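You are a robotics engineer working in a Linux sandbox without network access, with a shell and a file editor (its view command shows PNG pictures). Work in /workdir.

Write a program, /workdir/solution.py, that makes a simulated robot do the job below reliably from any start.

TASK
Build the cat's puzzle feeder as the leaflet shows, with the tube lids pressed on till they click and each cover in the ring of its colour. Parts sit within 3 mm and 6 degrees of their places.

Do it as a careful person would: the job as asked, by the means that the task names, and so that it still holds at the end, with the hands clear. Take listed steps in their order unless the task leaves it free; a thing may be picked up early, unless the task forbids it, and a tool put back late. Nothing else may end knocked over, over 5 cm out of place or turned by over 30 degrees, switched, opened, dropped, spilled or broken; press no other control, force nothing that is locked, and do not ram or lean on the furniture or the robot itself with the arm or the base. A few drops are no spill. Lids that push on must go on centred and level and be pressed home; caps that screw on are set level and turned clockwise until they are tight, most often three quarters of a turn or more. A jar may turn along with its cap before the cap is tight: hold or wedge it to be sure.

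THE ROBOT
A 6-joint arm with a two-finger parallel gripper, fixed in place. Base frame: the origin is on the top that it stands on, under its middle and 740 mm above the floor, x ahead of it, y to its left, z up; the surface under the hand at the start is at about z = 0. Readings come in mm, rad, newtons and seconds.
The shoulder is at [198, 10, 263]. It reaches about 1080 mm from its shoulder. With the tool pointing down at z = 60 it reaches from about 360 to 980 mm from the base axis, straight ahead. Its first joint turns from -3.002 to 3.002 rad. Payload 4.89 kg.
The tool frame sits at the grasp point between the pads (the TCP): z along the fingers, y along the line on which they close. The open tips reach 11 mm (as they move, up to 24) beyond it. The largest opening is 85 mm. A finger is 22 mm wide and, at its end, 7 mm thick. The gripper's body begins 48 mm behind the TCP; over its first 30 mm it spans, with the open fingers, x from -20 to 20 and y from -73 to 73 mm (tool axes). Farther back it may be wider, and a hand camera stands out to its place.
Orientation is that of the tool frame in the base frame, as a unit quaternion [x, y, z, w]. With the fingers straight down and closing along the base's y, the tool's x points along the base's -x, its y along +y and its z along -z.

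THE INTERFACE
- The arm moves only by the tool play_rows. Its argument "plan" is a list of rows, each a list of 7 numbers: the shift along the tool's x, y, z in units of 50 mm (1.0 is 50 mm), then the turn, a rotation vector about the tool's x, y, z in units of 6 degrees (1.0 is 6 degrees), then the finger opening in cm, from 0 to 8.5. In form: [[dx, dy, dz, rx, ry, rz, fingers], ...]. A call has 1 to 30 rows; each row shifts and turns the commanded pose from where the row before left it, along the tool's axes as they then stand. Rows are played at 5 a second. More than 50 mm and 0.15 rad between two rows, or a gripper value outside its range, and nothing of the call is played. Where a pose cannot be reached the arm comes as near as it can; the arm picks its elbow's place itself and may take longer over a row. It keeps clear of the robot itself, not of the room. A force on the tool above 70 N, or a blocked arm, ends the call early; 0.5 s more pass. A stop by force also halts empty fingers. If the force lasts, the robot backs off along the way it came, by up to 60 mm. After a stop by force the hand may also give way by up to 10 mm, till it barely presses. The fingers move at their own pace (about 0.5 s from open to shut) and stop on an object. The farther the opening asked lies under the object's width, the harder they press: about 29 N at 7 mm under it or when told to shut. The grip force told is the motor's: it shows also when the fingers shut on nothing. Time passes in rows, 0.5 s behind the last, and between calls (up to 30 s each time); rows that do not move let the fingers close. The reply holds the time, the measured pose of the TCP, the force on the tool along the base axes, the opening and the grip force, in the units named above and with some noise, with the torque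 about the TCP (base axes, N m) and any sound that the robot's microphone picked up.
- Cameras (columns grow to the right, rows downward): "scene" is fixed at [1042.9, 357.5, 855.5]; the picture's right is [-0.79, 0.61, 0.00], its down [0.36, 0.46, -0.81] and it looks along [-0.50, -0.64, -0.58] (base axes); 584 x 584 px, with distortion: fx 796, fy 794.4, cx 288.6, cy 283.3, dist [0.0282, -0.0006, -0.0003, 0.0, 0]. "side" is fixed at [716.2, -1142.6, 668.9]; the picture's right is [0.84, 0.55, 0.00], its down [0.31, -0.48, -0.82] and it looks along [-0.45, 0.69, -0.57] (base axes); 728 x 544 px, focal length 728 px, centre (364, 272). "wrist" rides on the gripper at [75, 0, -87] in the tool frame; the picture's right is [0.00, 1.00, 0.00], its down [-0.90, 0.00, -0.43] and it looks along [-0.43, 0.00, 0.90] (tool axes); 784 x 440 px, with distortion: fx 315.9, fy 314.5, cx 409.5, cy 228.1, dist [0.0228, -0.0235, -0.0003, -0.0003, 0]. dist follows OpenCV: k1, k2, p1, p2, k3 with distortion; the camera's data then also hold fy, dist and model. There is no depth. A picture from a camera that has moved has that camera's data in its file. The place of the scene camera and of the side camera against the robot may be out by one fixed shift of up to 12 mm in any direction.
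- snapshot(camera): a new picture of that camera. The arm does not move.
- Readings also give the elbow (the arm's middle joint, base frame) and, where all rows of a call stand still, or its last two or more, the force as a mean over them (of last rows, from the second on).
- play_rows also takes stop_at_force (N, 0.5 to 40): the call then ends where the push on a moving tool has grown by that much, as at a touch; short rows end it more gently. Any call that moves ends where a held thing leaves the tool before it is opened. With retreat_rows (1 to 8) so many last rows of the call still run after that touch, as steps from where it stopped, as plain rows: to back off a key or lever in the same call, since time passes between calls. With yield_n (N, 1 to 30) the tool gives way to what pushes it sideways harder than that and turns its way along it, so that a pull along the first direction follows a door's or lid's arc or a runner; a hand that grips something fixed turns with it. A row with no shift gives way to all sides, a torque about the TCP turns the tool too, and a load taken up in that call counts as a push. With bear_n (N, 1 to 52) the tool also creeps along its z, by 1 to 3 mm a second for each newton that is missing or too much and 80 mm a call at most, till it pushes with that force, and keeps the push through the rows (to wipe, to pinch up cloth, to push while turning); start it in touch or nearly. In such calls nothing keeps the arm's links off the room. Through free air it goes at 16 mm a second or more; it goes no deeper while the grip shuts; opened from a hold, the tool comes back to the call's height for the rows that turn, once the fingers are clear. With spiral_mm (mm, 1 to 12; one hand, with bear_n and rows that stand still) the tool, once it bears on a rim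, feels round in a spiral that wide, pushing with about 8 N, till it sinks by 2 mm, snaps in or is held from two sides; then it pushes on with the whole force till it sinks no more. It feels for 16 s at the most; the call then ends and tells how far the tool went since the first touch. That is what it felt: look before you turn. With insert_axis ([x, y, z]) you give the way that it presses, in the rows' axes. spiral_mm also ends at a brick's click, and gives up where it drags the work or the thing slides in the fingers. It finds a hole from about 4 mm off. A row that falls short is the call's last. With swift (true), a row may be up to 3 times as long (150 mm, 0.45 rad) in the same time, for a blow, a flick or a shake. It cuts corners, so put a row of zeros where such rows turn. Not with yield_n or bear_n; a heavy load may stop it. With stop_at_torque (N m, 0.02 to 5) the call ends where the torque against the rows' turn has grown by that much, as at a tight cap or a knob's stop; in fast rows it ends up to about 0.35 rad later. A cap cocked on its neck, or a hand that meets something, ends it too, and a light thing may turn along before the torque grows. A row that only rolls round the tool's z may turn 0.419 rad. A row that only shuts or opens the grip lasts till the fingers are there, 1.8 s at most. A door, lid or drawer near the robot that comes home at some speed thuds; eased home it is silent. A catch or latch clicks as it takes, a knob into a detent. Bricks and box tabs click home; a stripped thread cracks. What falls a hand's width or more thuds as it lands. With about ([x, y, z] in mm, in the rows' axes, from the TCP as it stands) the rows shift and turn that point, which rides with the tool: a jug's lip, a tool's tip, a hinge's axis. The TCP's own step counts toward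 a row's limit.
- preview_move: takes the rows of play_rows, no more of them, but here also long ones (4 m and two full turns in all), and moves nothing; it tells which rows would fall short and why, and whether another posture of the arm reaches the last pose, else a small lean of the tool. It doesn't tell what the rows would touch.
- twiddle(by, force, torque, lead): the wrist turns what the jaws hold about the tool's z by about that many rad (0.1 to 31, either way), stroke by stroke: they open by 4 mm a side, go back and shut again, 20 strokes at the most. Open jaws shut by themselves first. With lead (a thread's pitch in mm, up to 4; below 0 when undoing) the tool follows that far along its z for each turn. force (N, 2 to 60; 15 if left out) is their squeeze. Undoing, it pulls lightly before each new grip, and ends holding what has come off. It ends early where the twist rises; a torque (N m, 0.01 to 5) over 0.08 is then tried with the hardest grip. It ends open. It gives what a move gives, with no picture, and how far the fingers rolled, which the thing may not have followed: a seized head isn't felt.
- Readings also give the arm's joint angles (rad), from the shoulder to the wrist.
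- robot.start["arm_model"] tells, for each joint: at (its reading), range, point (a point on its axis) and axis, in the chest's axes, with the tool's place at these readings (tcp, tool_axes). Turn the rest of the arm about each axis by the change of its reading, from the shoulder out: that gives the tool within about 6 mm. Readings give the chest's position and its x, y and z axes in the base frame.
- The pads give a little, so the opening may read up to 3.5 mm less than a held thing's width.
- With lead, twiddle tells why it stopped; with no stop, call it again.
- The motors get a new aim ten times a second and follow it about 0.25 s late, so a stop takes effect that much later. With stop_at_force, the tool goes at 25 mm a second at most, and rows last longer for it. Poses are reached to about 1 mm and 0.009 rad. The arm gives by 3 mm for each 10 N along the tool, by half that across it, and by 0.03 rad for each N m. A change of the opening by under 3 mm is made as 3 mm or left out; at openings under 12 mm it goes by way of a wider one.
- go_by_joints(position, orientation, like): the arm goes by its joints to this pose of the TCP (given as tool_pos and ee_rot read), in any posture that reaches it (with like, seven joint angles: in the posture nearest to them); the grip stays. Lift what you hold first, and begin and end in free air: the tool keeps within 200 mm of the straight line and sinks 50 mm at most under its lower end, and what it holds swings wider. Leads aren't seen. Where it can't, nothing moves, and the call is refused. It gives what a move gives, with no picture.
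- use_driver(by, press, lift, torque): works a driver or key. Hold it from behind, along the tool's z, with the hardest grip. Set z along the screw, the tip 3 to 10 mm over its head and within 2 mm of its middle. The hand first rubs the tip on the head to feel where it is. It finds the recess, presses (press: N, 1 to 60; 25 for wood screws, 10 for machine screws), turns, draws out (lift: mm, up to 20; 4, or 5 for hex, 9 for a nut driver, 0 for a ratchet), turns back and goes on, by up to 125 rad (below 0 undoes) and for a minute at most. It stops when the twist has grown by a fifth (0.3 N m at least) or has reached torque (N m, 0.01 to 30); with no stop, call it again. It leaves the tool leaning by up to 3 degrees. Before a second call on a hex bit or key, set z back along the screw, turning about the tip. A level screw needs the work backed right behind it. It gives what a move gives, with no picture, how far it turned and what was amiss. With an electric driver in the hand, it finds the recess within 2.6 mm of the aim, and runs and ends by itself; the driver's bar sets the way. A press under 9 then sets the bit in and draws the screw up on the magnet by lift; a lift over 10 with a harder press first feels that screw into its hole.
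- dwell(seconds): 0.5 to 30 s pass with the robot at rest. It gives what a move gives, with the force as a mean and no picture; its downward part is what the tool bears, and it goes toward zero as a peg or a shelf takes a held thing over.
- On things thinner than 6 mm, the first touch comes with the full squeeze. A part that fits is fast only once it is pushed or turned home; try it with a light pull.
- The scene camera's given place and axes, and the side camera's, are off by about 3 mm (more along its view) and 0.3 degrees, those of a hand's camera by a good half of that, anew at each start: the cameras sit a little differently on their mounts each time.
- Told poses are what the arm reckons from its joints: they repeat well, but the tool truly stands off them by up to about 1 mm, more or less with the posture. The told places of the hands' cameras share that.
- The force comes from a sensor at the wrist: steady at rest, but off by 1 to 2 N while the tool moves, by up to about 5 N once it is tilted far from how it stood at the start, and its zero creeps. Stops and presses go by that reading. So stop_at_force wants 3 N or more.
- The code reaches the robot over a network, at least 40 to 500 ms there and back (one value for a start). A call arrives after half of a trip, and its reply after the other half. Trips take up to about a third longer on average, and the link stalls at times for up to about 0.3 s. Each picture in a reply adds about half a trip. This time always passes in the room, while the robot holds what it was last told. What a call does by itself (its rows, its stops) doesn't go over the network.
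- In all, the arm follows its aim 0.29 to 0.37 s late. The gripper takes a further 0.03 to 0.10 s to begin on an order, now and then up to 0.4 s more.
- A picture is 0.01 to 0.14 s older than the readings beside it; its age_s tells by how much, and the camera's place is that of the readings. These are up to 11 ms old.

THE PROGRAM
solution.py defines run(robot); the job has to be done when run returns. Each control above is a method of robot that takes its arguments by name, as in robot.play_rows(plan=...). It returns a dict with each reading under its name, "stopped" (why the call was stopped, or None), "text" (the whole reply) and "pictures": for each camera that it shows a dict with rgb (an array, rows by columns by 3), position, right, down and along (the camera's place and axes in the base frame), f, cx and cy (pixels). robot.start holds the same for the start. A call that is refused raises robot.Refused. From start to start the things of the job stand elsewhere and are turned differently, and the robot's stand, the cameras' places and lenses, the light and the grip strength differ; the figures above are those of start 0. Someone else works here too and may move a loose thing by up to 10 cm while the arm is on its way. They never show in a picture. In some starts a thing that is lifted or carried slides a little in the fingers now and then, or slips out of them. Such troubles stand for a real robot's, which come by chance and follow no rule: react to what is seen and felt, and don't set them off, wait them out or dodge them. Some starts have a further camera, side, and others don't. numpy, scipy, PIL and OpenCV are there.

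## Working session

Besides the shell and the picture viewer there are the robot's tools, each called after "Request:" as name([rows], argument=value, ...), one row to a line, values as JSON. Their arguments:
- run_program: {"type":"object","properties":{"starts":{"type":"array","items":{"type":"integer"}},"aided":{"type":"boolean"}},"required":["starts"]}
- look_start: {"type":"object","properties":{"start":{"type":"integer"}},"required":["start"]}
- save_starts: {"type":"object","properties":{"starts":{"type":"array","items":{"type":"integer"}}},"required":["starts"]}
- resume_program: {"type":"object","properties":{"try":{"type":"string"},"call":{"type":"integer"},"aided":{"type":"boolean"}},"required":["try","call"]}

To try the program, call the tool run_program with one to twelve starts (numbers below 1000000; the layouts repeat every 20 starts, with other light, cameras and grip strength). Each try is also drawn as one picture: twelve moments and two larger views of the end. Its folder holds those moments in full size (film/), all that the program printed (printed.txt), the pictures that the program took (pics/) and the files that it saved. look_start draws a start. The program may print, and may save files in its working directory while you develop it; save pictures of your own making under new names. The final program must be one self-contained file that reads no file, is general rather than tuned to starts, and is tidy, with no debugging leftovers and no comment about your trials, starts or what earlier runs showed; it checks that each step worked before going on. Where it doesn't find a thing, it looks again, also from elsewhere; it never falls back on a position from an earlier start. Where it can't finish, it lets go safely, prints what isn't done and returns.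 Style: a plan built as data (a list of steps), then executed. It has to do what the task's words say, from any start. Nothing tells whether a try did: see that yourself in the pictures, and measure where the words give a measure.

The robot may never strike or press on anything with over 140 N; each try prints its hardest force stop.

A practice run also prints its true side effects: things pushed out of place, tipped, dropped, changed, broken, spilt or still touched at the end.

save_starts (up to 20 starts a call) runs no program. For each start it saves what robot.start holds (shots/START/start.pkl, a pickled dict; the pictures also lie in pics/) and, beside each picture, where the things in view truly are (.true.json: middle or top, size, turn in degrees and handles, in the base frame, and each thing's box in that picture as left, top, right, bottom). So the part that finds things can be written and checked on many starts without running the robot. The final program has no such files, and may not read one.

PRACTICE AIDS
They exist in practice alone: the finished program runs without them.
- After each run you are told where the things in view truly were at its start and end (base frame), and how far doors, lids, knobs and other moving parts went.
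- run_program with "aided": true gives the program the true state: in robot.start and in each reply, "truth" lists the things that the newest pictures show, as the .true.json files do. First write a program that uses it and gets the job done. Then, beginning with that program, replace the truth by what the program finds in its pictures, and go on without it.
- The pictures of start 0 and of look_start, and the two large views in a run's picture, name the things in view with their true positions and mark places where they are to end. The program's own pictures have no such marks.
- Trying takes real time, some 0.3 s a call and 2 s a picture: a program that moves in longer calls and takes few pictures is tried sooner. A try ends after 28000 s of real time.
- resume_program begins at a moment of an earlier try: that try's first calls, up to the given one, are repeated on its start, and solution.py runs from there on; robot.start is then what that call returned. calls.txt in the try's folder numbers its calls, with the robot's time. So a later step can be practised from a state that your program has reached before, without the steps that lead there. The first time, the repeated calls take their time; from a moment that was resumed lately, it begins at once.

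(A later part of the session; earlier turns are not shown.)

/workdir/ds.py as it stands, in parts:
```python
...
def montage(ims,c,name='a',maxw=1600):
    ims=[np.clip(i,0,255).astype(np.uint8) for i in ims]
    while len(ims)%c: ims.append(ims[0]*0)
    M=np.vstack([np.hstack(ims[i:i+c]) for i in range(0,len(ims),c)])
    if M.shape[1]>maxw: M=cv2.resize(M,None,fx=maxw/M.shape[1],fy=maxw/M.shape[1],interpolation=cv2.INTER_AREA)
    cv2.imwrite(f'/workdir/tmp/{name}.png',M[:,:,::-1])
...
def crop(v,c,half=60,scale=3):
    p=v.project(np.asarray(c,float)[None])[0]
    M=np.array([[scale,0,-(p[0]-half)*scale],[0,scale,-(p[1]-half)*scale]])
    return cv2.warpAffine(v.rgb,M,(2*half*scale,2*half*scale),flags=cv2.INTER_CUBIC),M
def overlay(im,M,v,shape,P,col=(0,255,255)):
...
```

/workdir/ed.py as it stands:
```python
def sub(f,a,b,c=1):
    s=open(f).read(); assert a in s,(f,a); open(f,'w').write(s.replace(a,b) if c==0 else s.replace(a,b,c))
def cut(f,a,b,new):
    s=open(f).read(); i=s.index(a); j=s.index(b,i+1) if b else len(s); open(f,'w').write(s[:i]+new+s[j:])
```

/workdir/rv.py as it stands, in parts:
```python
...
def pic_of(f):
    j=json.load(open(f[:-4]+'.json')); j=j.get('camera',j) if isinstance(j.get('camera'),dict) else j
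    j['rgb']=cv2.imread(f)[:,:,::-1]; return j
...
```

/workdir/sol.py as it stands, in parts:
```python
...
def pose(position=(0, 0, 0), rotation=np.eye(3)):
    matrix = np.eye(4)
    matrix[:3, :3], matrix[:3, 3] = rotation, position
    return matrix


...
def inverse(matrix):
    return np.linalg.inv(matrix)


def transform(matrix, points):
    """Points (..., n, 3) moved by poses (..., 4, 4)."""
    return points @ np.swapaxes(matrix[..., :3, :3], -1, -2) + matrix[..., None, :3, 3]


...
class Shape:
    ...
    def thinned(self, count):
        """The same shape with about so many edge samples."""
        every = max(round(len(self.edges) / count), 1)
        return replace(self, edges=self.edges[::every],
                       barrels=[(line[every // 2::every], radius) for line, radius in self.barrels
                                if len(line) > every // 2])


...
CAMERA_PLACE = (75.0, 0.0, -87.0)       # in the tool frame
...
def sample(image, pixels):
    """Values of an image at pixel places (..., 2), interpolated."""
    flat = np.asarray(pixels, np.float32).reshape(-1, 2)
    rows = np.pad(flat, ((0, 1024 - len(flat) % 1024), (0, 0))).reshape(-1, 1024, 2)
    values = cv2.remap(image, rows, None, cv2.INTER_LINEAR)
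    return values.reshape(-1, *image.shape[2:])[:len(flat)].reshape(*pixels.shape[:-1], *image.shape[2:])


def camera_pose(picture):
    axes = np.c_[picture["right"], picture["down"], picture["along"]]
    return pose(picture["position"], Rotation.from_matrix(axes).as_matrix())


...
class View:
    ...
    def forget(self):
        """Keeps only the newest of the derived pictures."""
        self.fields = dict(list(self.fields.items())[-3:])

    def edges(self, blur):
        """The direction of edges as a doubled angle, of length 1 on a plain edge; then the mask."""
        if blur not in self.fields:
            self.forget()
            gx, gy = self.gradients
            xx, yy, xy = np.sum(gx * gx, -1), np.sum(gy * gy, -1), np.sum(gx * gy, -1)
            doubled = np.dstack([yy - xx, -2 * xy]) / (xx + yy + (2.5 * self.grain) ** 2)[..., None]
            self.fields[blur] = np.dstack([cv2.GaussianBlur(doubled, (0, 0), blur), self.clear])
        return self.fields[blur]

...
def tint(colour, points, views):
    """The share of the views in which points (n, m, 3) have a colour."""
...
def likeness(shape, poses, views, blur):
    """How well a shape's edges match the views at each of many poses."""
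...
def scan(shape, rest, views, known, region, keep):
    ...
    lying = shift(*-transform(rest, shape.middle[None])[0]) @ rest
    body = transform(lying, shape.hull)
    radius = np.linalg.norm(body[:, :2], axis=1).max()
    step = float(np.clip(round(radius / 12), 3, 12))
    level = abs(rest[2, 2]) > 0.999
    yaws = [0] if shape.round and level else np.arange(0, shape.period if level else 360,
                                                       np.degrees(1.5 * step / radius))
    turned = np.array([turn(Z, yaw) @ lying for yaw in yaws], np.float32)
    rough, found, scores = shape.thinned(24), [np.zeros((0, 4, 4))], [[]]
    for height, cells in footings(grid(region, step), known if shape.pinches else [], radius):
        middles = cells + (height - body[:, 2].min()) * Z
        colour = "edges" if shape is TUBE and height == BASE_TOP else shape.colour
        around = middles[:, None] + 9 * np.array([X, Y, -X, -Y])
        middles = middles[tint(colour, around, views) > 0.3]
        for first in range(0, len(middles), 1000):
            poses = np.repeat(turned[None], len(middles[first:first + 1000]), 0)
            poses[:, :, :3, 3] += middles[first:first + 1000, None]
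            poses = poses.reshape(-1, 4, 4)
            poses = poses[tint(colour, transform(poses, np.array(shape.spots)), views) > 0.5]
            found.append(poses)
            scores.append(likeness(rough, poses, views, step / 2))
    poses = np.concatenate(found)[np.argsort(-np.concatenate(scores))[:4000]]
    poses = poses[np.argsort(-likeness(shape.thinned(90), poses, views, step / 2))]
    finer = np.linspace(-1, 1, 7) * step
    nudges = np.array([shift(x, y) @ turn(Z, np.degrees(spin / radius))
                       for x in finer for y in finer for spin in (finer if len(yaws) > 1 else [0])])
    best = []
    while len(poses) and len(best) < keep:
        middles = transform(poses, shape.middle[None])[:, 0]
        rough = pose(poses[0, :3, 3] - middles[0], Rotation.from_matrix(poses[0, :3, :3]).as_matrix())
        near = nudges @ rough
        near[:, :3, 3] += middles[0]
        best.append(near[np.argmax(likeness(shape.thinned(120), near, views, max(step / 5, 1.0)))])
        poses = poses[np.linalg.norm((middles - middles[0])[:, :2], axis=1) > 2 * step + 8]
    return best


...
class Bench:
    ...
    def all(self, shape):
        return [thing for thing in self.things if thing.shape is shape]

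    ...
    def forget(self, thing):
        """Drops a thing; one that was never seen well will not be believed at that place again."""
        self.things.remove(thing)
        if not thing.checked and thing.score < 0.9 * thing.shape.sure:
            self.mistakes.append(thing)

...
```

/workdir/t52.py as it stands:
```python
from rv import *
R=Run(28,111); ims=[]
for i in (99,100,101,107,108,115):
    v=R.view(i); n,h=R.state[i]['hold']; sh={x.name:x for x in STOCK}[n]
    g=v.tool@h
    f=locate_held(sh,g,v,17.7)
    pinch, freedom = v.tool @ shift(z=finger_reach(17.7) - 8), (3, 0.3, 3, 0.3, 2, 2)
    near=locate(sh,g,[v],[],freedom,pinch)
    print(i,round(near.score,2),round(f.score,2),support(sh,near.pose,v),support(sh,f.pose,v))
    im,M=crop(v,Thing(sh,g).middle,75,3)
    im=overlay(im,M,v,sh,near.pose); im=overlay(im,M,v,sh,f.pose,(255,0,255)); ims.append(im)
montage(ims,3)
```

View /workdir/runs/029_start320/film.png

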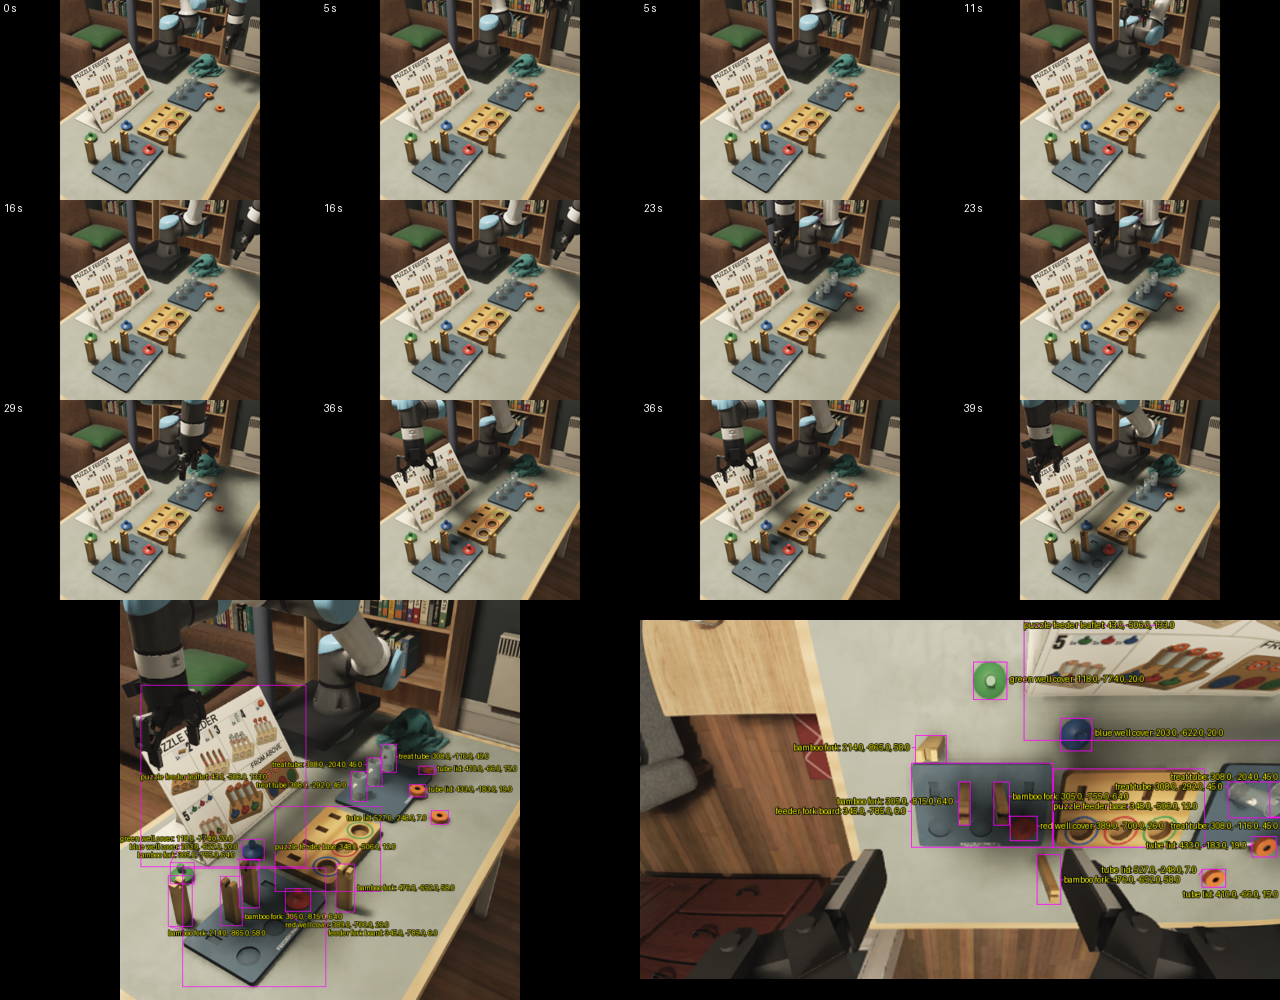

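```bash
cd /workdir; export OMP_NUM_THREADS=1 OPENBLAS_NUM_THREADS=1; grep -n "\.rgb\|\.clear\|\.gradients\|sample(\|\.edges(\|\.colour(" src/*.py | cut -c1-170
```

```text
src/30_view.py:24:def sample(image, pixels):
src/30_view.py:55:        self.rgb = cv2.GaussianBlur(cv2.remap(raw, source, None, cv2.INTER_CUBIC), (0, 0), 0.7)
src/30_view.py:56:        self.clear = np.all((source > 4) & (source < np.array(raw.shape[1::-1]) - 5), -1).astype(np.float32)
src/30_view.py:59:            cv2.fillConvexPoly(self.clear, outline, 0)
src/30_view.py:76:        return sample(self.clear, self.project(points)) > 0.99
src/30_view.py:80:        return [cv2.Sobel(self.rgb, cv2.CV_32F, dx, 1 - dx, scale=1 / 8) for dx in (1, 0)]
src/30_view.py:85:        gx, gy = self.gradients
src/30_view.py:86:        return max(float(np.median(np.sqrt(np.sum(gx * gx + gy * gy, -1))[self.clear > 0])), 0.8)
src/30_view.py:96:            gx, gy = self.gradients
src/30_view.py:99:            self.fields[blur] = np.dstack([cv2.GaussianBlur(doubled, (0, 0), blur), self.clear])
src/30_view.py:107:                share = (self.rgb.max(-1) - 235) / 12
src/30_view.py:109:                hue, saturation, value = cv2.split(cv2.cvtColor(self.rgb * self.mount.balance / 255, cv2.COLOR_RGB2HSV))
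src/30_view.py:115:                plain = np.linalg.norm(self.edges(1.0)[..., :2], axis=-1) > 0.3
src/30_view.py:117:            self.fields[name] = np.dstack([np.clip(share, 0, 1), self.clear])
src/40_fit.py:24:    found = sample(view.edges(blur), pixels)
src/40_fit.py:48:    gx, gy = (sample(gradient, places) for gradient in view.gradients)
src/40_fit.py:54:    peak &= sample(view.clear, places)[:, 1:-1] > 0.99
src/40_fit.py:66:    used = seen[0] & free & (sample(view.clear, pixels[0]) > 0.99)
src/45_find.py:16:    colours = np.vstack([sample(view.rgb, view.project(points))[view.shows(points)] for view in views])
src/45_find.py:36:        found = sample(view.colour(colour), view.project(points))
src/45_find.py:69:        on, left, right, under, over = np.moveaxis(sample(view.rgb, pixels).min(-1), 1, 0)
src/45_find.py:72:        merit += np.mean(lighter * np.all(sample(view.clear, pixels) > 0.99, 1), 1) / len(views)
```

```bash
cd /workdir; export OMP_NUM_THREADS=1 OPENBLAS_NUM_THREADS=1; cp sol.py tmp/sol_old.py; cat > tmp/e.py <<'EOF'
from ed import *
f='src/30_view.py'
sub(f,'''def sample(image, pixels):
    """Values of an image at pixel places (..., 2), interpolated."""
''','''def packed(image):
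    """An image in whole hundredths, as it is kept to save memory."""
    return np.round(np.clip(image, -320, 320) * np.float32(100)).astype(np.int16)


def unpacked(image):
    return image * np.float32(0.01)


def sample(image, pixels):
    """Values of a packed image at pixel places (..., 2), interpolated."""
''')
sub(f,"    values = cv2.remap(image, rows, None, cv2.INTER_LINEAR)\n","    values = unpacked(cv2.remap(image, rows, None, cv2.INTER_LINEAR))\n")
sub(f,"self.rgb = cv2.GaussianBlur(cv2.remap(raw, source, None, cv2.INTER_CUBIC), (0, 0), 0.7)","self.rgb = packed(cv2.GaussianBlur(cv2.remap(raw, source, None, cv2.INTER_CUBIC), (0, 0), 0.7))")
sub(f,"self.clear = np.all((source > 4) & (source < np.array(raw.shape[1::-1]) - 5), -1).astype(np.float32)","self.clear = packed(np.all((source > 4) & (source < np.array(raw.shape[1::-1]) - 5), -1))")
sub(f,"return [cv2.Sobel(self.rgb, cv2.CV_32F, dx, 1 - dx, scale=1 / 8) for dx in (1, 0)]","return [packed(cv2.Sobel(unpacked(self.rgb), cv2.CV_32F, dx, 1 - dx, scale=1 / 8)) for dx in (1, 0)]")
sub(f,"gx, gy = self.gradients","gx, gy = map(unpacked, self.gradients)",0)
sub(f,"np.dstack([cv2.GaussianBlur(doubled, (0, 0), blur), self.clear])","np.dstack([packed(cv2.GaussianBlur(doubled, (0, 0), blur)), self.clear])")
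sub(f,'''            self.forget()
            if name == "glare":
                share = (self.rgb.max(-1) - 235) / 12
''','''            self.forget()
            rgb = unpacked(self.rgb)
            if name == "glare":
                share = (rgb.max(-1) - 235) / 12
''')
sub(f,"cv2.cvtColor(self.rgb * self.mount.balance","cv2.cvtColor(rgb * self.mount.balance")
sub(f,"np.linalg.norm(self.edges(1.0)[..., :2], axis=-1)","np.linalg.norm(unpacked(self.edges(1.0)[..., :2]), axis=-1)")
sub(f,"np.dstack([np.clip(share, 0, 1), self.clear])","np.dstack([packed(np.clip(share, 0, 1)), self.clear])")
f='src/45_find.py'
cut(f,"        for first in range(0, len(middles), 1000):","    poses = poses[np.argsort(-likeness(shape.thinned(90), poses, views, step / 2))]","""        for batch in np.array_split(middles, len(middles) * len(turned) // 15000 + 1):
            more = np.repeat(turned[None], len(batch), 0)
            more[:, :, :3, 3] += batch[:, None]
            more = more.reshape(-1, 4, 4)
            more = more[tint(colour, transform(more, np.array(shape.spots)), views) > 0.5]
            poses, scores = np.concatenate([poses, more]), np.r_[scores, likeness(rough, more, views, step / 2)]
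            order = np.argsort(-scores)[:4000]
            poses, scores = poses[order], scores[order]
""")
sub(f,"rough, found, scores = shape.thinned(24), [np.zeros((0, 4, 4))], [[]]","rough, poses, scores = shape.thinned(24), np.zeros((0, 4, 4)), np.zeros(0)")
sub(f,"""        rough = pose(poses[0, :3, 3] - middles[0], Rotation.from_matrix(poses[0, :3, :3]).as_matrix())
        near = nudges @ rough
""","""        near = nudges @ pose(poses[0, :3, 3] - middles[0], Rotation.from_matrix(poses[0, :3, :3]).as_matrix())
""")
EOF
PYTHONPATH=. python3 tmp/e.py; sed -i 's/cv2.warpAffine(v.rgb,M/cv2.warpAffine(unpacked(v.rgb),M/' ds.py; ./build.sh sol.py; python3 t53.py 29 320; python3 t52.py
```

```text
import 81 81
views 127 131
base [0.75] 3.1 s 258 257
base [0.85] 2.7 s 258 258
board [0.78, 0.67] 2.1 s 257 258
leaflet [0.73] 13.2 s 264 264
green cover [0.76] 1.9 s 268 282
red cover [0.8] 2.2 s 262 282
blue cover [0.74] 1.9 s 263 282
lid [0.85, 0.8, 0.79] 5.3 s 261 282
fork [0.71, 0.67, 0.66, 0.64] 7.8 s 265 282
tube [0.52, 0.51, 0.49] 9.4 s 257 285
[] 50.708486824
99 0.34 0.34 (0.7107592225074768, 0.5413225889205933) (0.7107592225074768, 0.5413225889205933)
100 0.34 0.34 (0.702626645565033, 0.5262337327003479) (0.702626645565033, 0.5262337327003479)
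101 0.26 0.26 (0.5425823926925659, 0.5106775760650635) (0.5425823926925659, 0.5106775760650635)
107 0.39 0.39 (0.6343603730201721, 0.764022171497345) (0.6343603730201721, 0.764022171497345)
108 0.37 0.37 (0.5998552441596985, 0.7591407895088196) (0.5998552441596985, 0.7591407895088196)
115 0.43 0.43 (0.6072049140930176, 0.7556857466697693) (0.6072049140930176, 0.7556857466697693)
```

Request:
run_program(starts=[330,331,332,333,334,335,336,337,338,339])

```text
start 330: the program ran to its end; ended at 899 s after 417 calls; force stops 0; side effects: none; picture: runs/031_start330/film.png
truly, at the start (base frame, mm): puzzle feeder base middle [345.0, -550.0, 12.0], turned 90.0 degrees; bamboo fork middle [175.0, -691.0, 58.0], turned -14.0 degrees; bamboo fork middle [319.0, -865.0, 64.0], turned 87.0 degrees; bamboo fork middle [321.0, -805.0, 64.0], turned 87.0 degrees; bamboo fork middle [484.0, -660.0, 58.0], turned -93.0 degrees; treat tube middle [307.0, -353.0, 45.0], turned 90.0 degrees; treat tube middle [307.0, -265.0, 45.0], turned 90.0 degrees; treat tube middle [136.0, -271.0, 39.0], turned 115.0 degrees; blue well cover middle [195.0, -822.0, 20.0], turned -97.0 degrees; red well cover middle [408.0, -754.0, 26.0], turned 87.0 degrees; green well cover middle [140.0, -975.0, 20.0], turned 37.0 degrees; tube lid middle [494.0, -312.0, 7.0], turned 92.0 degrees; tube lid middle [369.0, -371.0, 19.0], turned -36.0 degrees; tube lid middle [361.0, -143.0, 19.0], turned 119.0 degrees; feeder tube board middle [345.0, -265.0, 6.0], turned 90.0 degrees
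truly, at the end (base frame, mm): puzzle feeder base middle [345.0, -550.0, 12.0], turned 90.0 degrees; bamboo fork middle [305.0, -643.0, 64.0], turned -90.0 degrees; bamboo fork middle [305.0, -457.0, 64.0], turned 90.0 degrees; bamboo fork middle [305.0, -519.0, 64.0], turned 90.0 degrees; bamboo fork middle [305.0, -581.0, 64.0], turned -90.0 degrees; treat tube middle [305.0, -612.0, 93.0], turned 90.0 degrees; treat tube middle [305.0, -550.0, 93.0], turned 90.0 degrees; treat tube middle [305.0, -488.0, 93.0], turned -90.0 degrees; blue well cover middle [387.0, -628.0, 37.0], turned -82.0 degrees; red well cover middle [388.0, -550.0, 37.0], turned -48.0 degrees; green well cover middle [387.0, -472.0, 37.0], turned 22.0 degrees; tube lid middle [305.0, -550.0, 128.0], turned 133.0 degrees; tube lid middle [305.0, -612.0, 128.0], turned 22.0 degrees; tube lid middle [305.0, -488.0, 128.0], turned 163.0 degrees; feeder tube board middle [345.0, -265.0, 6.0], turned 90.0 degrees
the lid has slid in the fingers

start 331: the program ran to its end; ended at 797 s after 360 calls; force stops 5, the hardest at 422 N; side effects: pressed on craft table with the arm or base; picture: runs/031_start331/film.png
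truly, at the start (base frame, mm): puzzle feeder base middle [353.0, -500.0, 12.0], turned 96.0 degrees; bamboo fork middle [582.0, -899.0, 58.0], turned 180.0 degrees; bamboo fork middle [305.0, -815.0, 64.0], turned 90.0 degrees; bamboo fork middle [305.0, -755.0, 64.0], turned 90.0 degrees; bamboo fork middle [499.0, -606.0, 58.0], turned -164.0 degrees; treat tube middle [307.0, -303.0, 45.0], turned 90.0 degrees; treat tube middle [307.0, -215.0, 45.0], turned 90.0 degrees; treat tube middle [467.0, -23.0, 39.0], turned 75.0 degrees; blue well cover middle [389.0, -785.0, 26.0], turned 90.0 degrees; red well cover middle [389.0, -700.0, 26.0], turned 90.0 degrees; green well cover middle [493.0, -927.0, 20.0], turned -88.0 degrees; tube lid middle [389.0, -295.0, 19.0], turned 90.0 degrees; tube lid middle [509.0, -255.0, 7.0], turned -37.0 degrees; tube lid middle [169.0, -151.0, 7.0], turned -56.0 degrees; puzzle feeder leaflet middle [27.0, -469.0, 133.0], turned 89.0 degrees; feeder fork board middle [345.0, -785.0, 6.0], turned 90.0 degrees
truly, at the end (base frame, mm): puzzle feeder base middle [353.0, -500.0, 12.0], turned 96.0 degrees; bamboo fork middle [304.0, -411.0, 64.0], turned 95.0 degrees; bamboo fork middle [310.0, -473.0, 64.0], turned 96.0 degrees; bamboo fork middle [322.0, -596.0, 64.0], turned 96.0 degrees; bamboo fork middle [316.0, -535.0, 64.0], turned 96.0 degrees; treat tube middle [319.0, -566.0, 93.0], turned 96.0 degrees; treat tube middle [313.0, -504.0, 93.0], turned 95.0 degrees; treat tube middle [307.0, -443.0, 93.0], turned 96.0 degrees; blue well cover middle [389.0, -785.0, 26.0], turned 90.0 degrees; red well cover middle [389.0, -700.0, 26.0], turned 90.0 degrees; green well cover middle [493.0, -927.0, 20.0], turned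 -88.0 degrees; tube lid middle [319.0, -566.0, 128.0], turned 141.0 degrees; tube lid middle [313.0, -504.0, 128.0], turned -1.0 degrees; tube lid middle [689.0, -178.0, 7.0], turned -110.0 degrees; feeder tube board middle [345.0, -215.0, 6.0], turned 90.0 degrees
the lid slipped out
a pose is out of reach
a pose is out of reach
stopped in row 1: the force on the tool passed its limit at 112 N (the readings are from after the stop); the commanded pose is now the measured one
stopped in row 1: the force on the tool passed its limit at 202 N (the readings are from after the stop); the commanded pose is now the measured one
stopped in row 2: the force on the tool passed its limit at 202 N (the readings are from after the stop); the commanded pose is now the measured one
stopped in row 1: the force on the tool passed its limit at 341 N (the readings are from after the stop); the commanded pose is now the measured one
stopped in row 1: the force on the tool passed its limit at 422 N (the readings are from after the stop); the commanded pose is now the measured one
no clear way
stopped in row 1: the arm was blocked (forearm on something outside); the commanded pose is now the measured one
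stopped in row 1: the arm was blocked (forearm on something outside); the commanded pose is now the measured one
stopped in row 1: the arm was blocked; the commanded pose is now the measured one
no clear way
no clear way
no clear way
no clear way
no clear way
no clear way
no clear way
no clear way
no clear way
no clear way
no clear way
no clear way
no clear way
no clear way
no clear way
no clear way
no clear way
no clear way
no clear way
not done: lid 3
not done: green cover
not done: red cover
not done: blue cover

start 332: the program ran to its end; ended at 768 s after 379 calls; force stops 0; side effects: none; picture: runs/031_start332/film.png
truly, at the start (base frame, mm): puzzle feeder base middle [360.0, -492.0, 12.0], turned 90.0 degrees; bamboo fork middle [179.0, -610.0, 58.0], turned -133.0 degrees; bamboo fork middle [305.0, -815.0, 64.0], turned 90.0 degrees; bamboo fork middle [305.0, -755.0, 64.0], turned 90.0 degrees; bamboo fork middle [246.0, -607.0, 58.0], turned -29.0 degrees; treat tube middle [328.0, -272.0, 45.0], turned 91.0 degrees; treat tube middle [326.0, -184.0, 45.0], turned 91.0 degrees; treat tube middle [213.0, -349.0, 39.0], turned 73.0 degrees; blue well cover middle [112.0, -805.0, 20.0], turned 56.0 degrees; red well cover middle [389.0, -700.0, 26.0], turned 90.0 degrees; green well cover middle [277.0, -984.0, 20.0], turned -126.0 degrees; tube lid middle [411.0, -195.0, 19.0], turned -125.0 degrees; tube lid middle [530.0, -360.0, 7.0], turned -154.0 degrees; tube lid middle [199.0, -44.0, 7.0], turned -172.0 degrees; feeder tube board middle [364.0, -183.0, 6.0], turned 91.0 degrees; teal t-shirt middle [293.0, 79.0, 34.0], its own corners (two of the hem, then the upper outer ends) [[293.0, 148.0, 2.0], [293.0, 91.0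, 1.0], [199.0, 50.0, 1.0], [375.0, 138.0, 5.0]], the middle of its top edge [288.0, -12.0, 2.0], 21% lying open
truly, at the end (base frame, mm): puzzle feeder base middle [360.0, -492.0, 12.0], turned 90.0 degrees; bamboo fork middle [321.0, -523.0, 64.0], turned -90.0 degrees; bamboo fork middle [320.0, -399.0, 64.0], turned 90.0 degrees; bamboo fork middle [320.0, -461.0, 64.0], turned 90.0 degrees; bamboo fork middle [321.0, -585.0, 64.0], turned -90.0 degrees; treat tube middle [320.0, -492.0, 93.0], turned 91.0 degrees; treat tube middle [320.0, -430.0, 93.0], turned 91.0 degrees; treat tube middle [321.0, -554.0, 93.0], turned 90.0 degrees; blue well cover middle [404.0, -570.0, 37.0], turned 87.0 degrees; red well cover middle [402.0, -492.0, 37.0], turned 92.0 degrees; green well cover middle [402.0, -414.0, 37.0], turned 56.0 degrees; tube lid middle [320.0, -492.0, 128.0], turned -79.0 degrees; tube lid middle [321.0, -554.0, 128.0], turned -106.0 degrees; tube lid middle [320.0, -431.0, 128.0], turned 117.0 degrees

start 333: the program ran to its end; ended at 875 s after 422 calls; force stops 0; side effects: none; picture: runs/031_start333/film.png
truly, at the start (base frame, mm): puzzle feeder base middle [345.0, -500.0, 12.0], turned 90.0 degrees; bamboo fork middle [214.0, -543.0, 58.0], turned -111.0 degrees; bamboo fork middle [305.0, -815.0, 64.0], turned 90.0 degrees; bamboo fork middle [305.0, -755.0, 64.0], turned 90.0 degrees; bamboo fork middle [483.0, -884.0, 58.0], turned -141.0 degrees; treat tube middle [478.0, -385.0, 39.0], turned -106.0 degrees; treat tube middle [307.0, -215.0, 45.0], turned 90.0 degrees; treat tube middle [307.0, -127.0, 45.0], turned 90.0 degrees; blue well cover middle [231.0, -917.0, 22.0], turned 136.0 degrees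; red well cover middle [389.0, -700.0, 26.0], turned 90.0 degrees; green well cover middle [543.0, -560.0, 20.0], turned 141.0 degrees; tube lid middle [489.0, -267.0, 7.0], turned -57.0 degrees; tube lid middle [441.0, -179.0, 16.0], turned 128.0 degrees; tube lid middle [172.0, -180.0, 7.0], turned -24.0 degrees; feeder tube board middle [345.0, -215.0, 6.0], turned 90.0 degrees; puzzle feeder leaflet middle [42.0, -483.0, 133.0], turned 85.0 degrees
truly, at the end (base frame, mm): puzzle feeder base middle [345.0, -500.0, 12.0], turned 90.0 degrees; bamboo fork middle [305.0, -593.0, 64.0], turned -90.0 degrees; bamboo fork middle [305.0, -469.0, 64.0], turned 90.0 degrees; bamboo fork middle [305.0, -531.0, 64.0], turned 90.0 degrees; bamboo fork middle [305.0, -407.0, 64.0], turned -90.0 degrees; treat tube middle [305.0, -562.0, 93.0], turned -90.0 degrees; treat tube middle [305.0, -500.0, 93.0], turned 90.0 degrees; treat tube middle [305.0, -439.0, 93.0], turned 90.0 degrees; blue well cover middle [388.0, -579.0, 37.0], turned 120.0 degrees; red well cover middle [387.0, -500.0, 37.0], turned 90.0 degrees; green well cover middle [387.0, -423.0, 37.0], turned 140.0 degrees; tube lid middle [305.0, -562.0, 128.0], turned -13.0 degrees; tube lid middle [305.0, -439.0, 128.0], turned 162.0 degrees; tube lid middle [305.0, -500.0, 128.0], turned 96.0 degrees; feeder tube board middle [345.0, -215.0, 6.0], turned 90.0 degrees

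start 334: the program ran to its end; ended at 762 s after 409 calls; force stops 0; side effects: none; picture: runs/031_start334/film.png
truly, at the start (base frame, mm): puzzle feeder base middle [329.0, -564.0, 12.0], turned 89.0 degrees; bamboo fork middle [153.0, -936.0, 58.0], turned -73.0 degrees; bamboo fork middle [305.0, -865.0, 64.0], turned 90.0 degrees; bamboo fork middle [305.0, -805.0, 64.0], turned 90.0 degrees; bamboo fork middle [89.0, -849.0, 58.0], turned 155.0 degrees; treat tube middle [560.0, -398.0, 39.0], turned 55.0 degrees; treat tube middle [312.0, -258.0, 45.0], turned 111.0 degrees; treat tube middle [281.0, -176.0, 45.0], turned 111.0 degrees; blue well cover middle [492.0, -675.0, 20.0], turned 28.0 degrees; red well cover middle [389.0, -750.0, 26.0], turned 90.0 degrees; green well cover middle [148.0, -1008.0, 20.0], turned 165.0 degrees; tube lid middle [473.0, -298.0, 15.0], turned -122.0 degrees; tube lid middle [433.0, -224.0, 19.0], turned -84.0 degrees; tube lid middle [154.0, -280.0, 7.0], turned 24.0 degrees; puzzle feeder leaflet middle [48.0, -590.0, 133.0], turned 88.0 degrees
truly, at the end (base frame, mm): puzzle feeder base middle [329.0, -564.0, 12.0], turned 89.0 degrees; bamboo fork middle [290.0, -471.0, 64.0], turned 89.0 degrees; bamboo fork middle [289.0, -595.0, 64.0], turned 90.0 degrees; bamboo fork middle [288.0, -657.0, 64.0], turned 90.0 degrees; bamboo fork middle [289.0, -533.0, 64.0], turned 90.0 degrees; treat tube middle [289.0, -626.0, 93.0], turned 89.0 degrees; treat tube middle [290.0, -564.0, 93.0], turned 90.0 degrees; treat tube middle [290.0, -502.0, 93.0], turned 89.0 degrees; blue well cover middle [371.0, -643.0, 37.0], turned 13.0 degrees; red well cover middle [372.0, -565.0, 37.0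], turned 60.0 degrees; green well cover middle [372.0, -487.0, 37.0], turned 90.0 degrees; tube lid middle [290.0, -502.0, 128.0], turned -101.0 degrees; tube lid middle [290.0, -564.0, 128.0], turned -41.0 degrees; tube lid middle [289.0, -626.0, 128.0], turned 143.0 degrees; feeder tube board middle [348.0, -245.0, 6.0], turned 111.0 degrees

start 335: the program ran to its end; ended at 875 s after 379 calls; force stops 0; side effects: none; picture: runs/031_start335/film.png
truly, at the start (base frame, mm): puzzle feeder base middle [333.0, -445.0, 12.0], turned 88.0 degrees; bamboo fork middle [475.0, -897.0, 58.0], turned -111.0 degrees; bamboo fork middle [305.0, -765.0, 64.0], turned 90.0 degrees; bamboo fork middle [305.0, -705.0, 64.0], turned 90.0 degrees; bamboo fork middle [193.0, -582.0, 58.0], turned -175.0 degrees; treat tube middle [485.0, -225.0, 39.0], turned 65.0 degrees; treat tube middle [307.0, -165.0, 45.0], turned 90.0 degrees; treat tube middle [439.0, -9.0, 39.0], turned -51.0 degrees; blue well cover middle [176.0, -791.0, 20.0], turned -137.0 degrees; red well cover middle [389.0, -650.0, 26.0], turned 90.0 degrees; green well cover middle [530.0, -701.0, 20.0], turned 93.0 degrees; tube lid middle [330.0, -277.0, 19.0], turned -90.0 degrees; tube lid middle [417.0, -145.0, 19.0], turned 170.0 degrees; tube lid middle [346.0, -24.0, 15.0], turned -7.0 degrees; puzzle feeder leaflet middle [47.0, -453.0, 133.0], turned 90.0 degrees
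truly, at the end (base frame, mm): puzzle feeder base middle [333.0, -445.0, 12.0], turned 88.0 degrees; bamboo fork middle [296.0, -351.0, 64.0], turned -92.0 degrees; bamboo fork middle [294.0, -413.0, 64.0], turned 88.0 degrees; bamboo fork middle [292.0, -475.0, 64.0], turned 88.0 degrees; bamboo fork middle [290.0, -537.0, 64.0], turned -92.0 degrees; treat tube middle [293.0, -444.0, 93.0], turned 88.0 degrees; treat tube middle [291.0, -506.0, 93.0], turned 88.0 degrees; treat tube middle [295.0, -382.0, 93.0], turned -91.0 degrees; blue well cover middle [372.0, -524.0, 37.0], turned -124.0 degrees; red well cover middle [375.0, -447.0, 37.0], turned 88.0 degrees; green well cover middle [378.0, -369.0, 37.0], turned 91.0 degrees; tube lid middle [291.0, -506.0, 128.0], turned -123.0 degrees; tube lid middle [293.0, -444.0, 128.0], turned -162.0 degrees; tube lid middle [295.0, -382.0, 128.0], turned -12.0 degrees; feeder fork board middle [345.0, -735.0, 6.0], turned 90.0 degrees

start 336: the program ran to its end; ended at 794 s after 403 calls; force stops 0; side effects: none; picture: runs/031_start336/film.png
truly, at the start (base frame, mm): puzzle feeder base middle [380.0, -541.0, 12.0], turned 91.0 degrees; bamboo fork middle [155.0, -847.0, 58.0], turned -38.0 degrees; bamboo fork middle [313.0, -860.0, 64.0], turned 92.0 degrees; bamboo fork middle [311.0, -800.0, 64.0], turned 92.0 degrees; bamboo fork middle [492.0, -741.0, 58.0], turned 175.0 degrees; treat tube middle [307.0, -338.0, 45.0], turned 88.0 degrees; treat tube middle [310.0, -250.0, 45.0], turned 88.0 degrees; treat tube middle [239.0, -201.0, 39.0], turned -37.0 degrees; blue well cover middle [195.0, -675.0, 20.0], turned 38.0 degrees; red well cover middle [393.0, -742.0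, 26.0], turned 92.0 degrees; green well cover middle [160.0, -930.0, 20.0], turned -20.0 degrees; tube lid middle [395.0, -232.0, 19.0], turned -48.0 degrees; tube lid middle [516.0, -357.0, 7.0], turned 164.0 degrees; tube lid middle [395.0, -110.0, 14.0], turned 38.0 degrees; feeder tube board middle [348.0, -251.0, 6.0], turned 88.0 degrees
truly, at the end (base frame, mm): puzzle feeder base middle [380.0, -541.0, 12.0], turned 91.0 degrees; bamboo fork middle [339.0, -448.0, 64.0], turned -89.0 degrees; bamboo fork middle [340.0, -510.0, 64.0], turned 91.0 degrees; bamboo fork middle [342.0, -635.0, 64.0], turned 91.0 degrees; bamboo fork middle [341.0, -573.0, 64.0], turned 91.0 degrees; treat tube middle [341.0, -604.0, 93.0], turned 91.0 degrees; treat tube middle [340.0, -541.0, 93.0], turned 90.0 degrees; treat tube middle [339.0, -479.0, 93.0], turned 91.0 degrees; blue well cover middle [423.0, -619.0, 37.0], turned 9.0 degrees; red well cover middle [423.0, -540.0, 37.0], turned 94.0 degrees; green well cover middle [421.0, -462.0, 37.0], turned 10.0 degrees; tube lid middle [340.0, -541.0, 128.0], turned -2.0 degrees; tube lid middle [341.0, -604.0, 128.0], turned -155.0 degrees; tube lid middle [339.0, -479.0, 128.0], turned 55.0 degrees; feeder tube board middle [348.0, -251.0, 6.0], turned 88.0 degrees

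start 337: the program ran to its end; ended at 964 s after 479 calls; force stops 0; side effects: none; picture: runs/031_start337/film.png
truly, at the start (base frame, mm): puzzle feeder base middle [316.0, -552.0, 12.0], turned 101.0 degrees; bamboo fork middle [171.0, -875.0, 58.0], turned 72.0 degrees; bamboo fork middle [305.0, -865.0, 64.0], turned 90.0 degrees; bamboo fork middle [305.0, -805.0, 64.0], turned 90.0 degrees; bamboo fork middle [139.0, -931.0, 58.0], turned -119.0 degrees; treat tube middle [325.0, -320.0, 45.0], turned 90.0 degrees; treat tube middle [324.0, -232.0, 45.0], turned 90.0 degrees; treat tube middle [192.0, -252.0, 19.0], turned -131.0 degrees; blue well cover middle [503.0, -767.0, 20.0], turned -109.0 degrees; red well cover middle [389.0, -750.0, 26.0], turned 90.0 degrees; green well cover middle [535.0, -913.0, 20.0], turned 156.0 degrees; tube lid middle [485.0, -416.0, 7.0], turned 145.0 degrees; tube lid middle [400.0, -294.0, 19.0], turned -84.0 degrees; tube lid middle [432.0, -82.0, 13.0], turned 134.0 degrees; feeder tube board middle [362.0, -232.0, 6.0], turned 90.0 degrees; puzzle feeder leaflet middle [48.0, -573.0, 133.0], turned 98.0 degrees
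truly, at the end (base frame, mm): puzzle feeder base middle [316.0, -552.0, 12.0], turned 101.0 degrees; bamboo fork middle [271.0, -529.0, 64.0], turned -79.0 degrees; bamboo fork middle [283.0, -590.0, 64.0], turned 101.0 degrees; bamboo fork middle [294.0, -651.0, 64.0], turned 101.0 degrees; bamboo fork middle [259.0, -468.0, 64.0], turned -79.0 degrees; treat tube middle [289.0, -620.0, 93.0], turned 101.0 degrees; treat tube middle [276.0, -558.0, 93.0], turned 101.0 degrees; treat tube middle [265.0, -499.0, 93.0], turned -80.0 degrees; blue well cover middle [371.0, -620.0, 37.0], turned -53.0 degrees; red well cover middle [357.0, -544.0, 37.0], turned 44.0 degrees; green well cover middle [342.0, -467.0, 37.0], turned 119.0 degrees; tube lid middle [289.0, -620.0, 128.0], turned -173.0 degrees; tube lid middle [276.0, -558.0, 128.0], turned -43.0 degrees; tube lid middle [265.0, -499.0, 128.0], turned 145.0 degrees; feeder tube board middle [362.0, -232.0, 6.0], turned 90.0 degrees
the fork slipped out
the red cover slipped out

start 338: the program ran to its end; ended at 979 s after 424 calls; force stops 0; side effects: none; picture: runs/031_start338/film.png
truly, at the start (base frame, mm): puzzle feeder base middle [360.0, -548.0, 12.0], turned 95.0 degrees; bamboo fork middle [175.0, -842.0, 58.0], turned -178.0 degrees; bamboo fork middle [305.0, -865.0, 64.0], turned 90.0 degrees; bamboo fork middle [305.0, -805.0, 64.0], turned 90.0 degrees; bamboo fork middle [473.0, -967.0, 58.0], turned 84.0 degrees; treat tube middle [334.0, -323.0, 45.0], turned 88.0 degrees; treat tube middle [337.0, -235.0, 45.0], turned 88.0 degrees; treat tube middle [263.0, -210.0, 39.0], turned -15.0 degrees; blue well cover middle [212.0, -645.0, 20.0], turned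 -14.0 degrees; red well cover middle [389.0, -750.0, 26.0], turned 90.0 degrees; green well cover middle [203.0, -994.0, 20.0], turned -92.0 degrees; tube lid middle [471.0, -297.0, 15.0], turned 154.0 degrees; tube lid middle [389.0, -339.0, 19.0], turned -174.0 degrees; tube lid middle [458.0, -167.0, 19.0], turned 42.0 degrees; puzzle feeder leaflet middle [41.0, -529.0, 133.0], turned 90.0 degrees
truly, at the end (base frame, mm): puzzle feeder base middle [360.0, -548.0, 12.0], turned 95.0 degrees; bamboo fork middle [318.0, -521.0, 64.0], turned -85.0 degrees; bamboo fork middle [323.0, -583.0, 64.0], turned 95.0 degrees; bamboo fork middle [329.0, -645.0, 64.0], turned 95.0 degrees; bamboo fork middle [312.0, -460.0, 64.0], turned 95.0 degrees; treat tube middle [326.0, -614.0, 93.0], turned 95.0 degrees; treat tube middle [320.0, -552.0, 93.0], turned 95.0 degrees; treat tube middle [316.0, -491.0, 93.0], turned 95.0 degrees; blue well cover middle [409.0, -623.0, 37.0], turned -53.0 degrees; red well cover middle [403.0, -545.0, 37.0], turned 95.0 degrees; green well cover middle [396.0, -467.0, 37.0], turned -117.0 degrees; tube lid middle [320.0, -552.0, 128.0], turned -105.0 degrees; tube lid middle [326.0, -614.0, 128.0], turned -124.0 degrees; tube lid middle [316.0, -491.0, 128.0], turned 78.0 degrees; feeder tube board middle [375.0, -236.0, 6.0], turned 88.0 degrees
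a pose is out of reach

start 339: the simulator could not run this start; take another
```

```bash
cd /workdir; ls runs/031_start331 runs/031_start331/film; tail -45 runs/031_start331/calls.txt | cut -c1-200; ls runs/031_start331/pics | tail -24 | grep png
```

```text
runs/031_start331:
calls.txt
film
film.png
pics
printed.txt
solution.py

runs/031_start331/film:
00_0s.png
01_26s.png
02_88s.png
03_123s.png
04_163s.png
05_206s.png
06_262s.png
07_327s.png
08_413s.png
09_547s.png
10_677s.png
11_797s.png
316 720.5 s play_rows
317 722.9 s play_rows
318 724.6 s play_rows
319 726.8 s play_rows
320 729.2 s play_rows
321 733.0 s play_rows
322 734.5 s play_rows
323 736.3 s play_rows
324 737.4 s play_rows
325 739.8 s play_rows
326 741.4 s play_rows
327 743.4 s play_rows
328 745.0 s play_rows
329 746.6 s play_rows
330 748.2 s play_rows
331 749.8 s play_rows
332 751.3 s play_rows
333 753.0 s play_rows
334 754.8 s play_rows
335 756.4 s play_rows
336 758.3 s play_rows
337 759.9 s play_rows
338 761.5 s play_rows
339 763.2 s play_rows
340 764.8 s play_rows
341 766.5 s play_rows
342 768.3 s play_rows
343 770.0 s play_rows
344 771.6 s play_rows
345 773.0 s play_rows
346 774.6 s play_rows
347 776.0 s play_rows
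348 777.6 s play_rows
349 779.2 s play_rows
350 780.8 s play_rows
351 782.4 s play_rows
352 784.1 s play_rows
353 785.8 s play_rows
354 787.4 s play_rows
355 789.0 s play_rows
356 790.7 s play_rows
357 792.3 s play_rows
358 793.9 s play_rows
359 795.5 s play_rows
360 797.1 s play_rows
312_wrist.png
316_wrist.png
318_wrist.png
323_wrist.png
330_wrist.png
332_wrist.png
334_wrist.png
336_wrist.png
340_wrist.png
342_wrist.png
347_wrist.png
350_wrist.png
```

View /workdir/runs/031_start331/film.png

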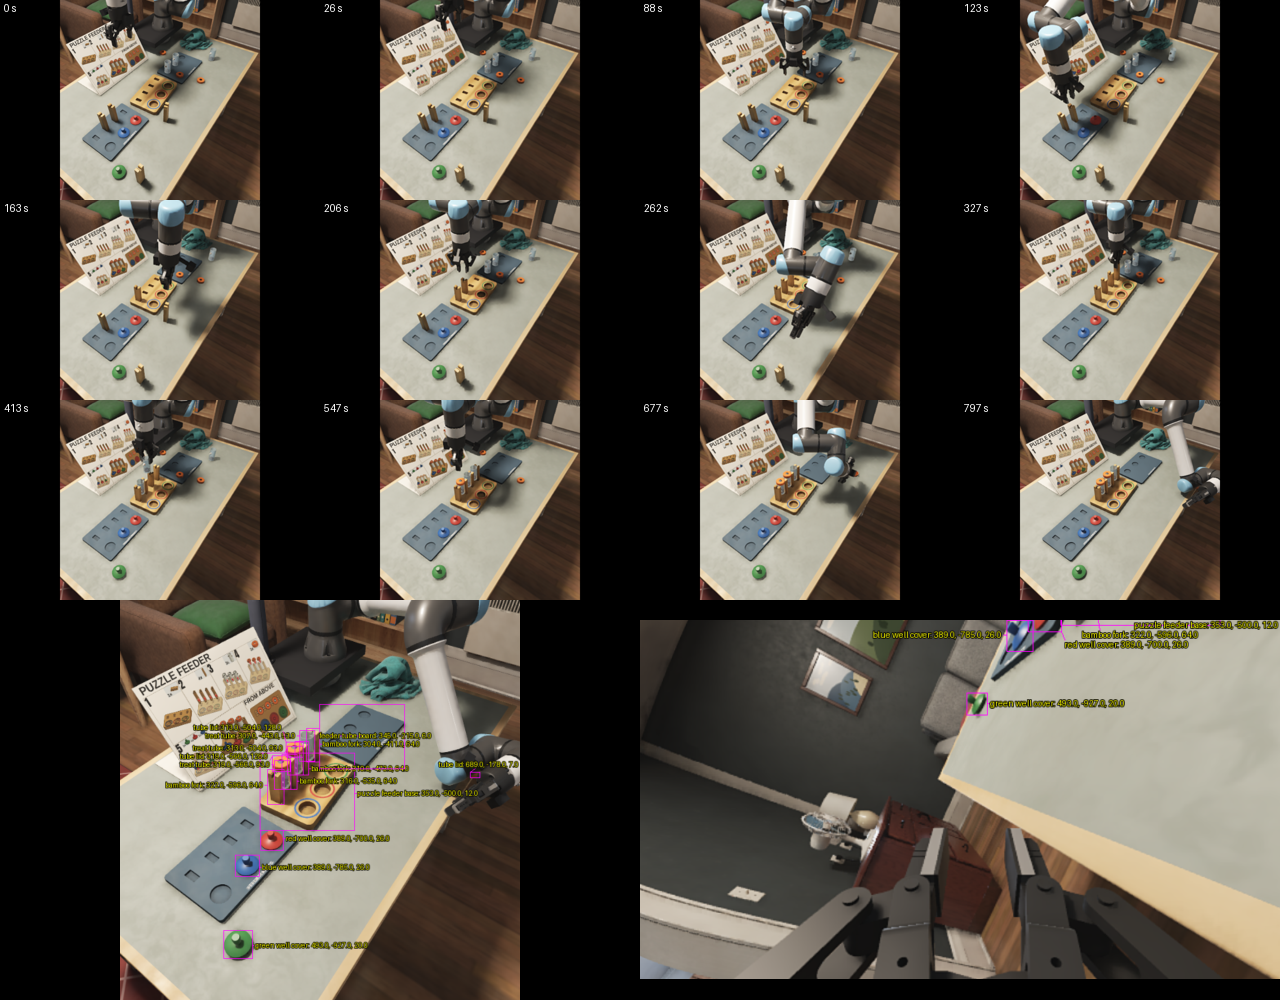

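```bash
cd /workdir; export OMP_NUM_THREADS=1 OPENBLAS_NUM_THREADS=1; sed -n 268,320p runs/031_start331/calls.txt | awk '{printf "%s %s %s; ", $1,$2,substr($4,1,4)}'; echo; cat > t54.py <<'EOF'
from rv import *
fs=sorted(glob.glob('/workdir/runs/031_start331/pics/*_wrist.png'))[-9:]
ims=[]
for f in fs:
    p=pic_of(f); c=camera_pose(p); told=pose(CAMERA_PLACE,np.array([[0,1,0],[-0.9,0,-0.43],[-0.43,0,0.9]]).T)
    t=c@inverse(told); print(f[-13:],t[:3,3],t[:3,2],t[:3,0]); ims.append(cv2.resize(p['rgb'],None,fx=.6,fy=.6,interpolation=cv2.INTER_AREA))
montage(ims,3)
EOF
python3 t54.py; cat devres.py; cat mkres.py
```

```text
268 605.5 play; 269 606.9 play; 270 607.3 snap; 271 610.7 play; 272 611.1 snap; 273 613.3 play; 274 617.8 play; 275 619.0 play; 276 619.4 snap; 277 623.5 play; 278 623.9 snap; 279 626.3 play; 280 630.1 play; 281 631.5 play; 282 633.6 play; 283 634.0 snap; 284 641.5 play; 285 644.5 play; 286 645.8 play; 287 647.6 play; 288 650.2 play; 289 650.6 snap; 290 654.6 play; 291 655.0 snap; 292 659.1 play; 293 659.5 snap; 294 663.5 play; 295 663.9 snap; 296 671.8 play; 297 677.4 play; 298 677.8 snap; 299 681.9 play; 300 682.3 snap; 301 687.3 play; 302 691.1 play; 303 693.1 play; 304 695.1 play; 305 695.5 snap; 306 703.3 play; 307 705.1 play; 308 705.5 snap; 309 707.1 play; 310 709.7 play; 311 712.0 play; 312 713.4 play; 313 714.6 play; 314 716.0 play; 315 718.6 play; 316 720.5 play; 317 722.9 play; 318 724.6 play; 319 726.8 play; 320 729.2 play; 
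323_wrist.png [ 175.78 -151.4    48.81] [-0.71  0.   -0.71] [ 0.71 -0.   -0.71]
330_wrist.png [ 638.14 -122.42  248.19] [ 0. -0. -1.] [0.87 0.5  0.  ]
332_wrist.png [ 539.13 -101.78  229.67] [ 0.  0. -1.] [-0.5   0.87 -0.  ]
334_wrist.png [ 506.92 -197.79  247.27] [-0. -0. -1.] [-0.87 -0.5   0.  ]
336_wrist.png [ 605.95 -218.19  229.25] [-0.   -0.01 -1.  ] [ 0.5  -0.87  0.  ]
340_wrist.png [ 550.41 -273.19  108.38] [-0.    0.79 -0.61] [-1. -0. -0.]
342_wrist.png [ 550.03 -210.21   60.21] [-0.    0.79 -0.61] [ 0.   -0.61 -0.79]
347_wrist.png [ 550.08 -162.84   48.91] [-0.    0.8  -0.61] [ 0.   -0.61 -0.8 ]
350_wrist.png [ 560.71 -147.09   59.44] [-0.   -0.92 -0.39] [ 0.   -0.39  0.92]
import pickle,base64
def restore(robot):
    st=pickle.loads(base64.b64decode(BLOB))
    r=dict(robot.dwell(seconds=0.5)); r.update(st['start']); r['pictures']=robot.r.snapshot(camera='wrist')['pictures']
    robot.start=r; b=Builder(robot); a=b.arm
    a.mount=Mount(*st['mount']); a.aim=st['aim']; sh={x.name:x for x in STOCK}
    b.bench.things=[Thing(sh.get(n) or Shape('cloth',[Solid(*x) for x in so],np.zeros(0)),p,sc,pl) for n,p,sc,pl,so in st['things']]
    b.bench.surveys=1; b.bench.cloth=([t for t in b.bench.things if t.shape.name=='cloth']+[b.bench.cloth])[0]; b.bench.cloth.shape.recess=200
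    a.opening=st.get('opening',st['width'])
    b.steps=make_plan(st.get('rings',('green','red','blue')))
    for s in b.steps:
        for t in b.bench.all(s.shape):
            if t.placed and distance(t.pose,b.bench.base.pose@s.seat)<10: s.part=t
    if st['hold']:
        n,h=st['hold']; t=[t for t in b.bench.all(sh[n]) if not t.placed]
        t=t[st['held']] if 'held' in st else max(t,key=lambda t:t.score*0+LASTGRIP(t))
        w=min((p[0] for p in sh[n].pinches),key=lambda w:abs(w-st['width']))
        a.load=Load(t,h,w,h); a.opening=w-9
    return b
def LASTGRIP(t): return 0
"""mkres.py N START PIC script.py : builds solution.py that restores the state at picture PIC of a run"""
import sys,glob,pickle,base64,subprocess,re
n,s,pic=map(int,sys.argv[1:4]); d=glob.glob(f'runs/{n:03d}_start{s}')[0]
st=pickle.load(open(d+'/state.pkl','rb'))[pic-1]; st.pop('truth',None)
calls=[l.split() for l in open(d+'/calls.txt')]
call=[int(c[0]) for c in calls if c[-1]=='snapshot' or 'snapshot' in c][pic-1]
from common import load
s0=pickle.load(open(d+'/model.pkl','rb')) if glob.glob(d+'/model.pkl') else load(s)
st['start']={k:s0[k] for k in ('arm_model','chest position')}
st['width']=pickle.load(open(d+'/widths.pkl','rb'))[pic-1]
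blob=base64.b64encode(pickle.dumps(st)).decode()
open('tmp/res.py','w').write(f'BLOB={blob!r}\n'+open('devres.py').read()+open(sys.argv[4]).read())
subprocess.run('cat devrun.py tmp/res.py > tmp/res2.py; ./build.sh solution.py tmp/res2.py',shell=True)
print('try',d.split('/')[-1],'call',call)
```

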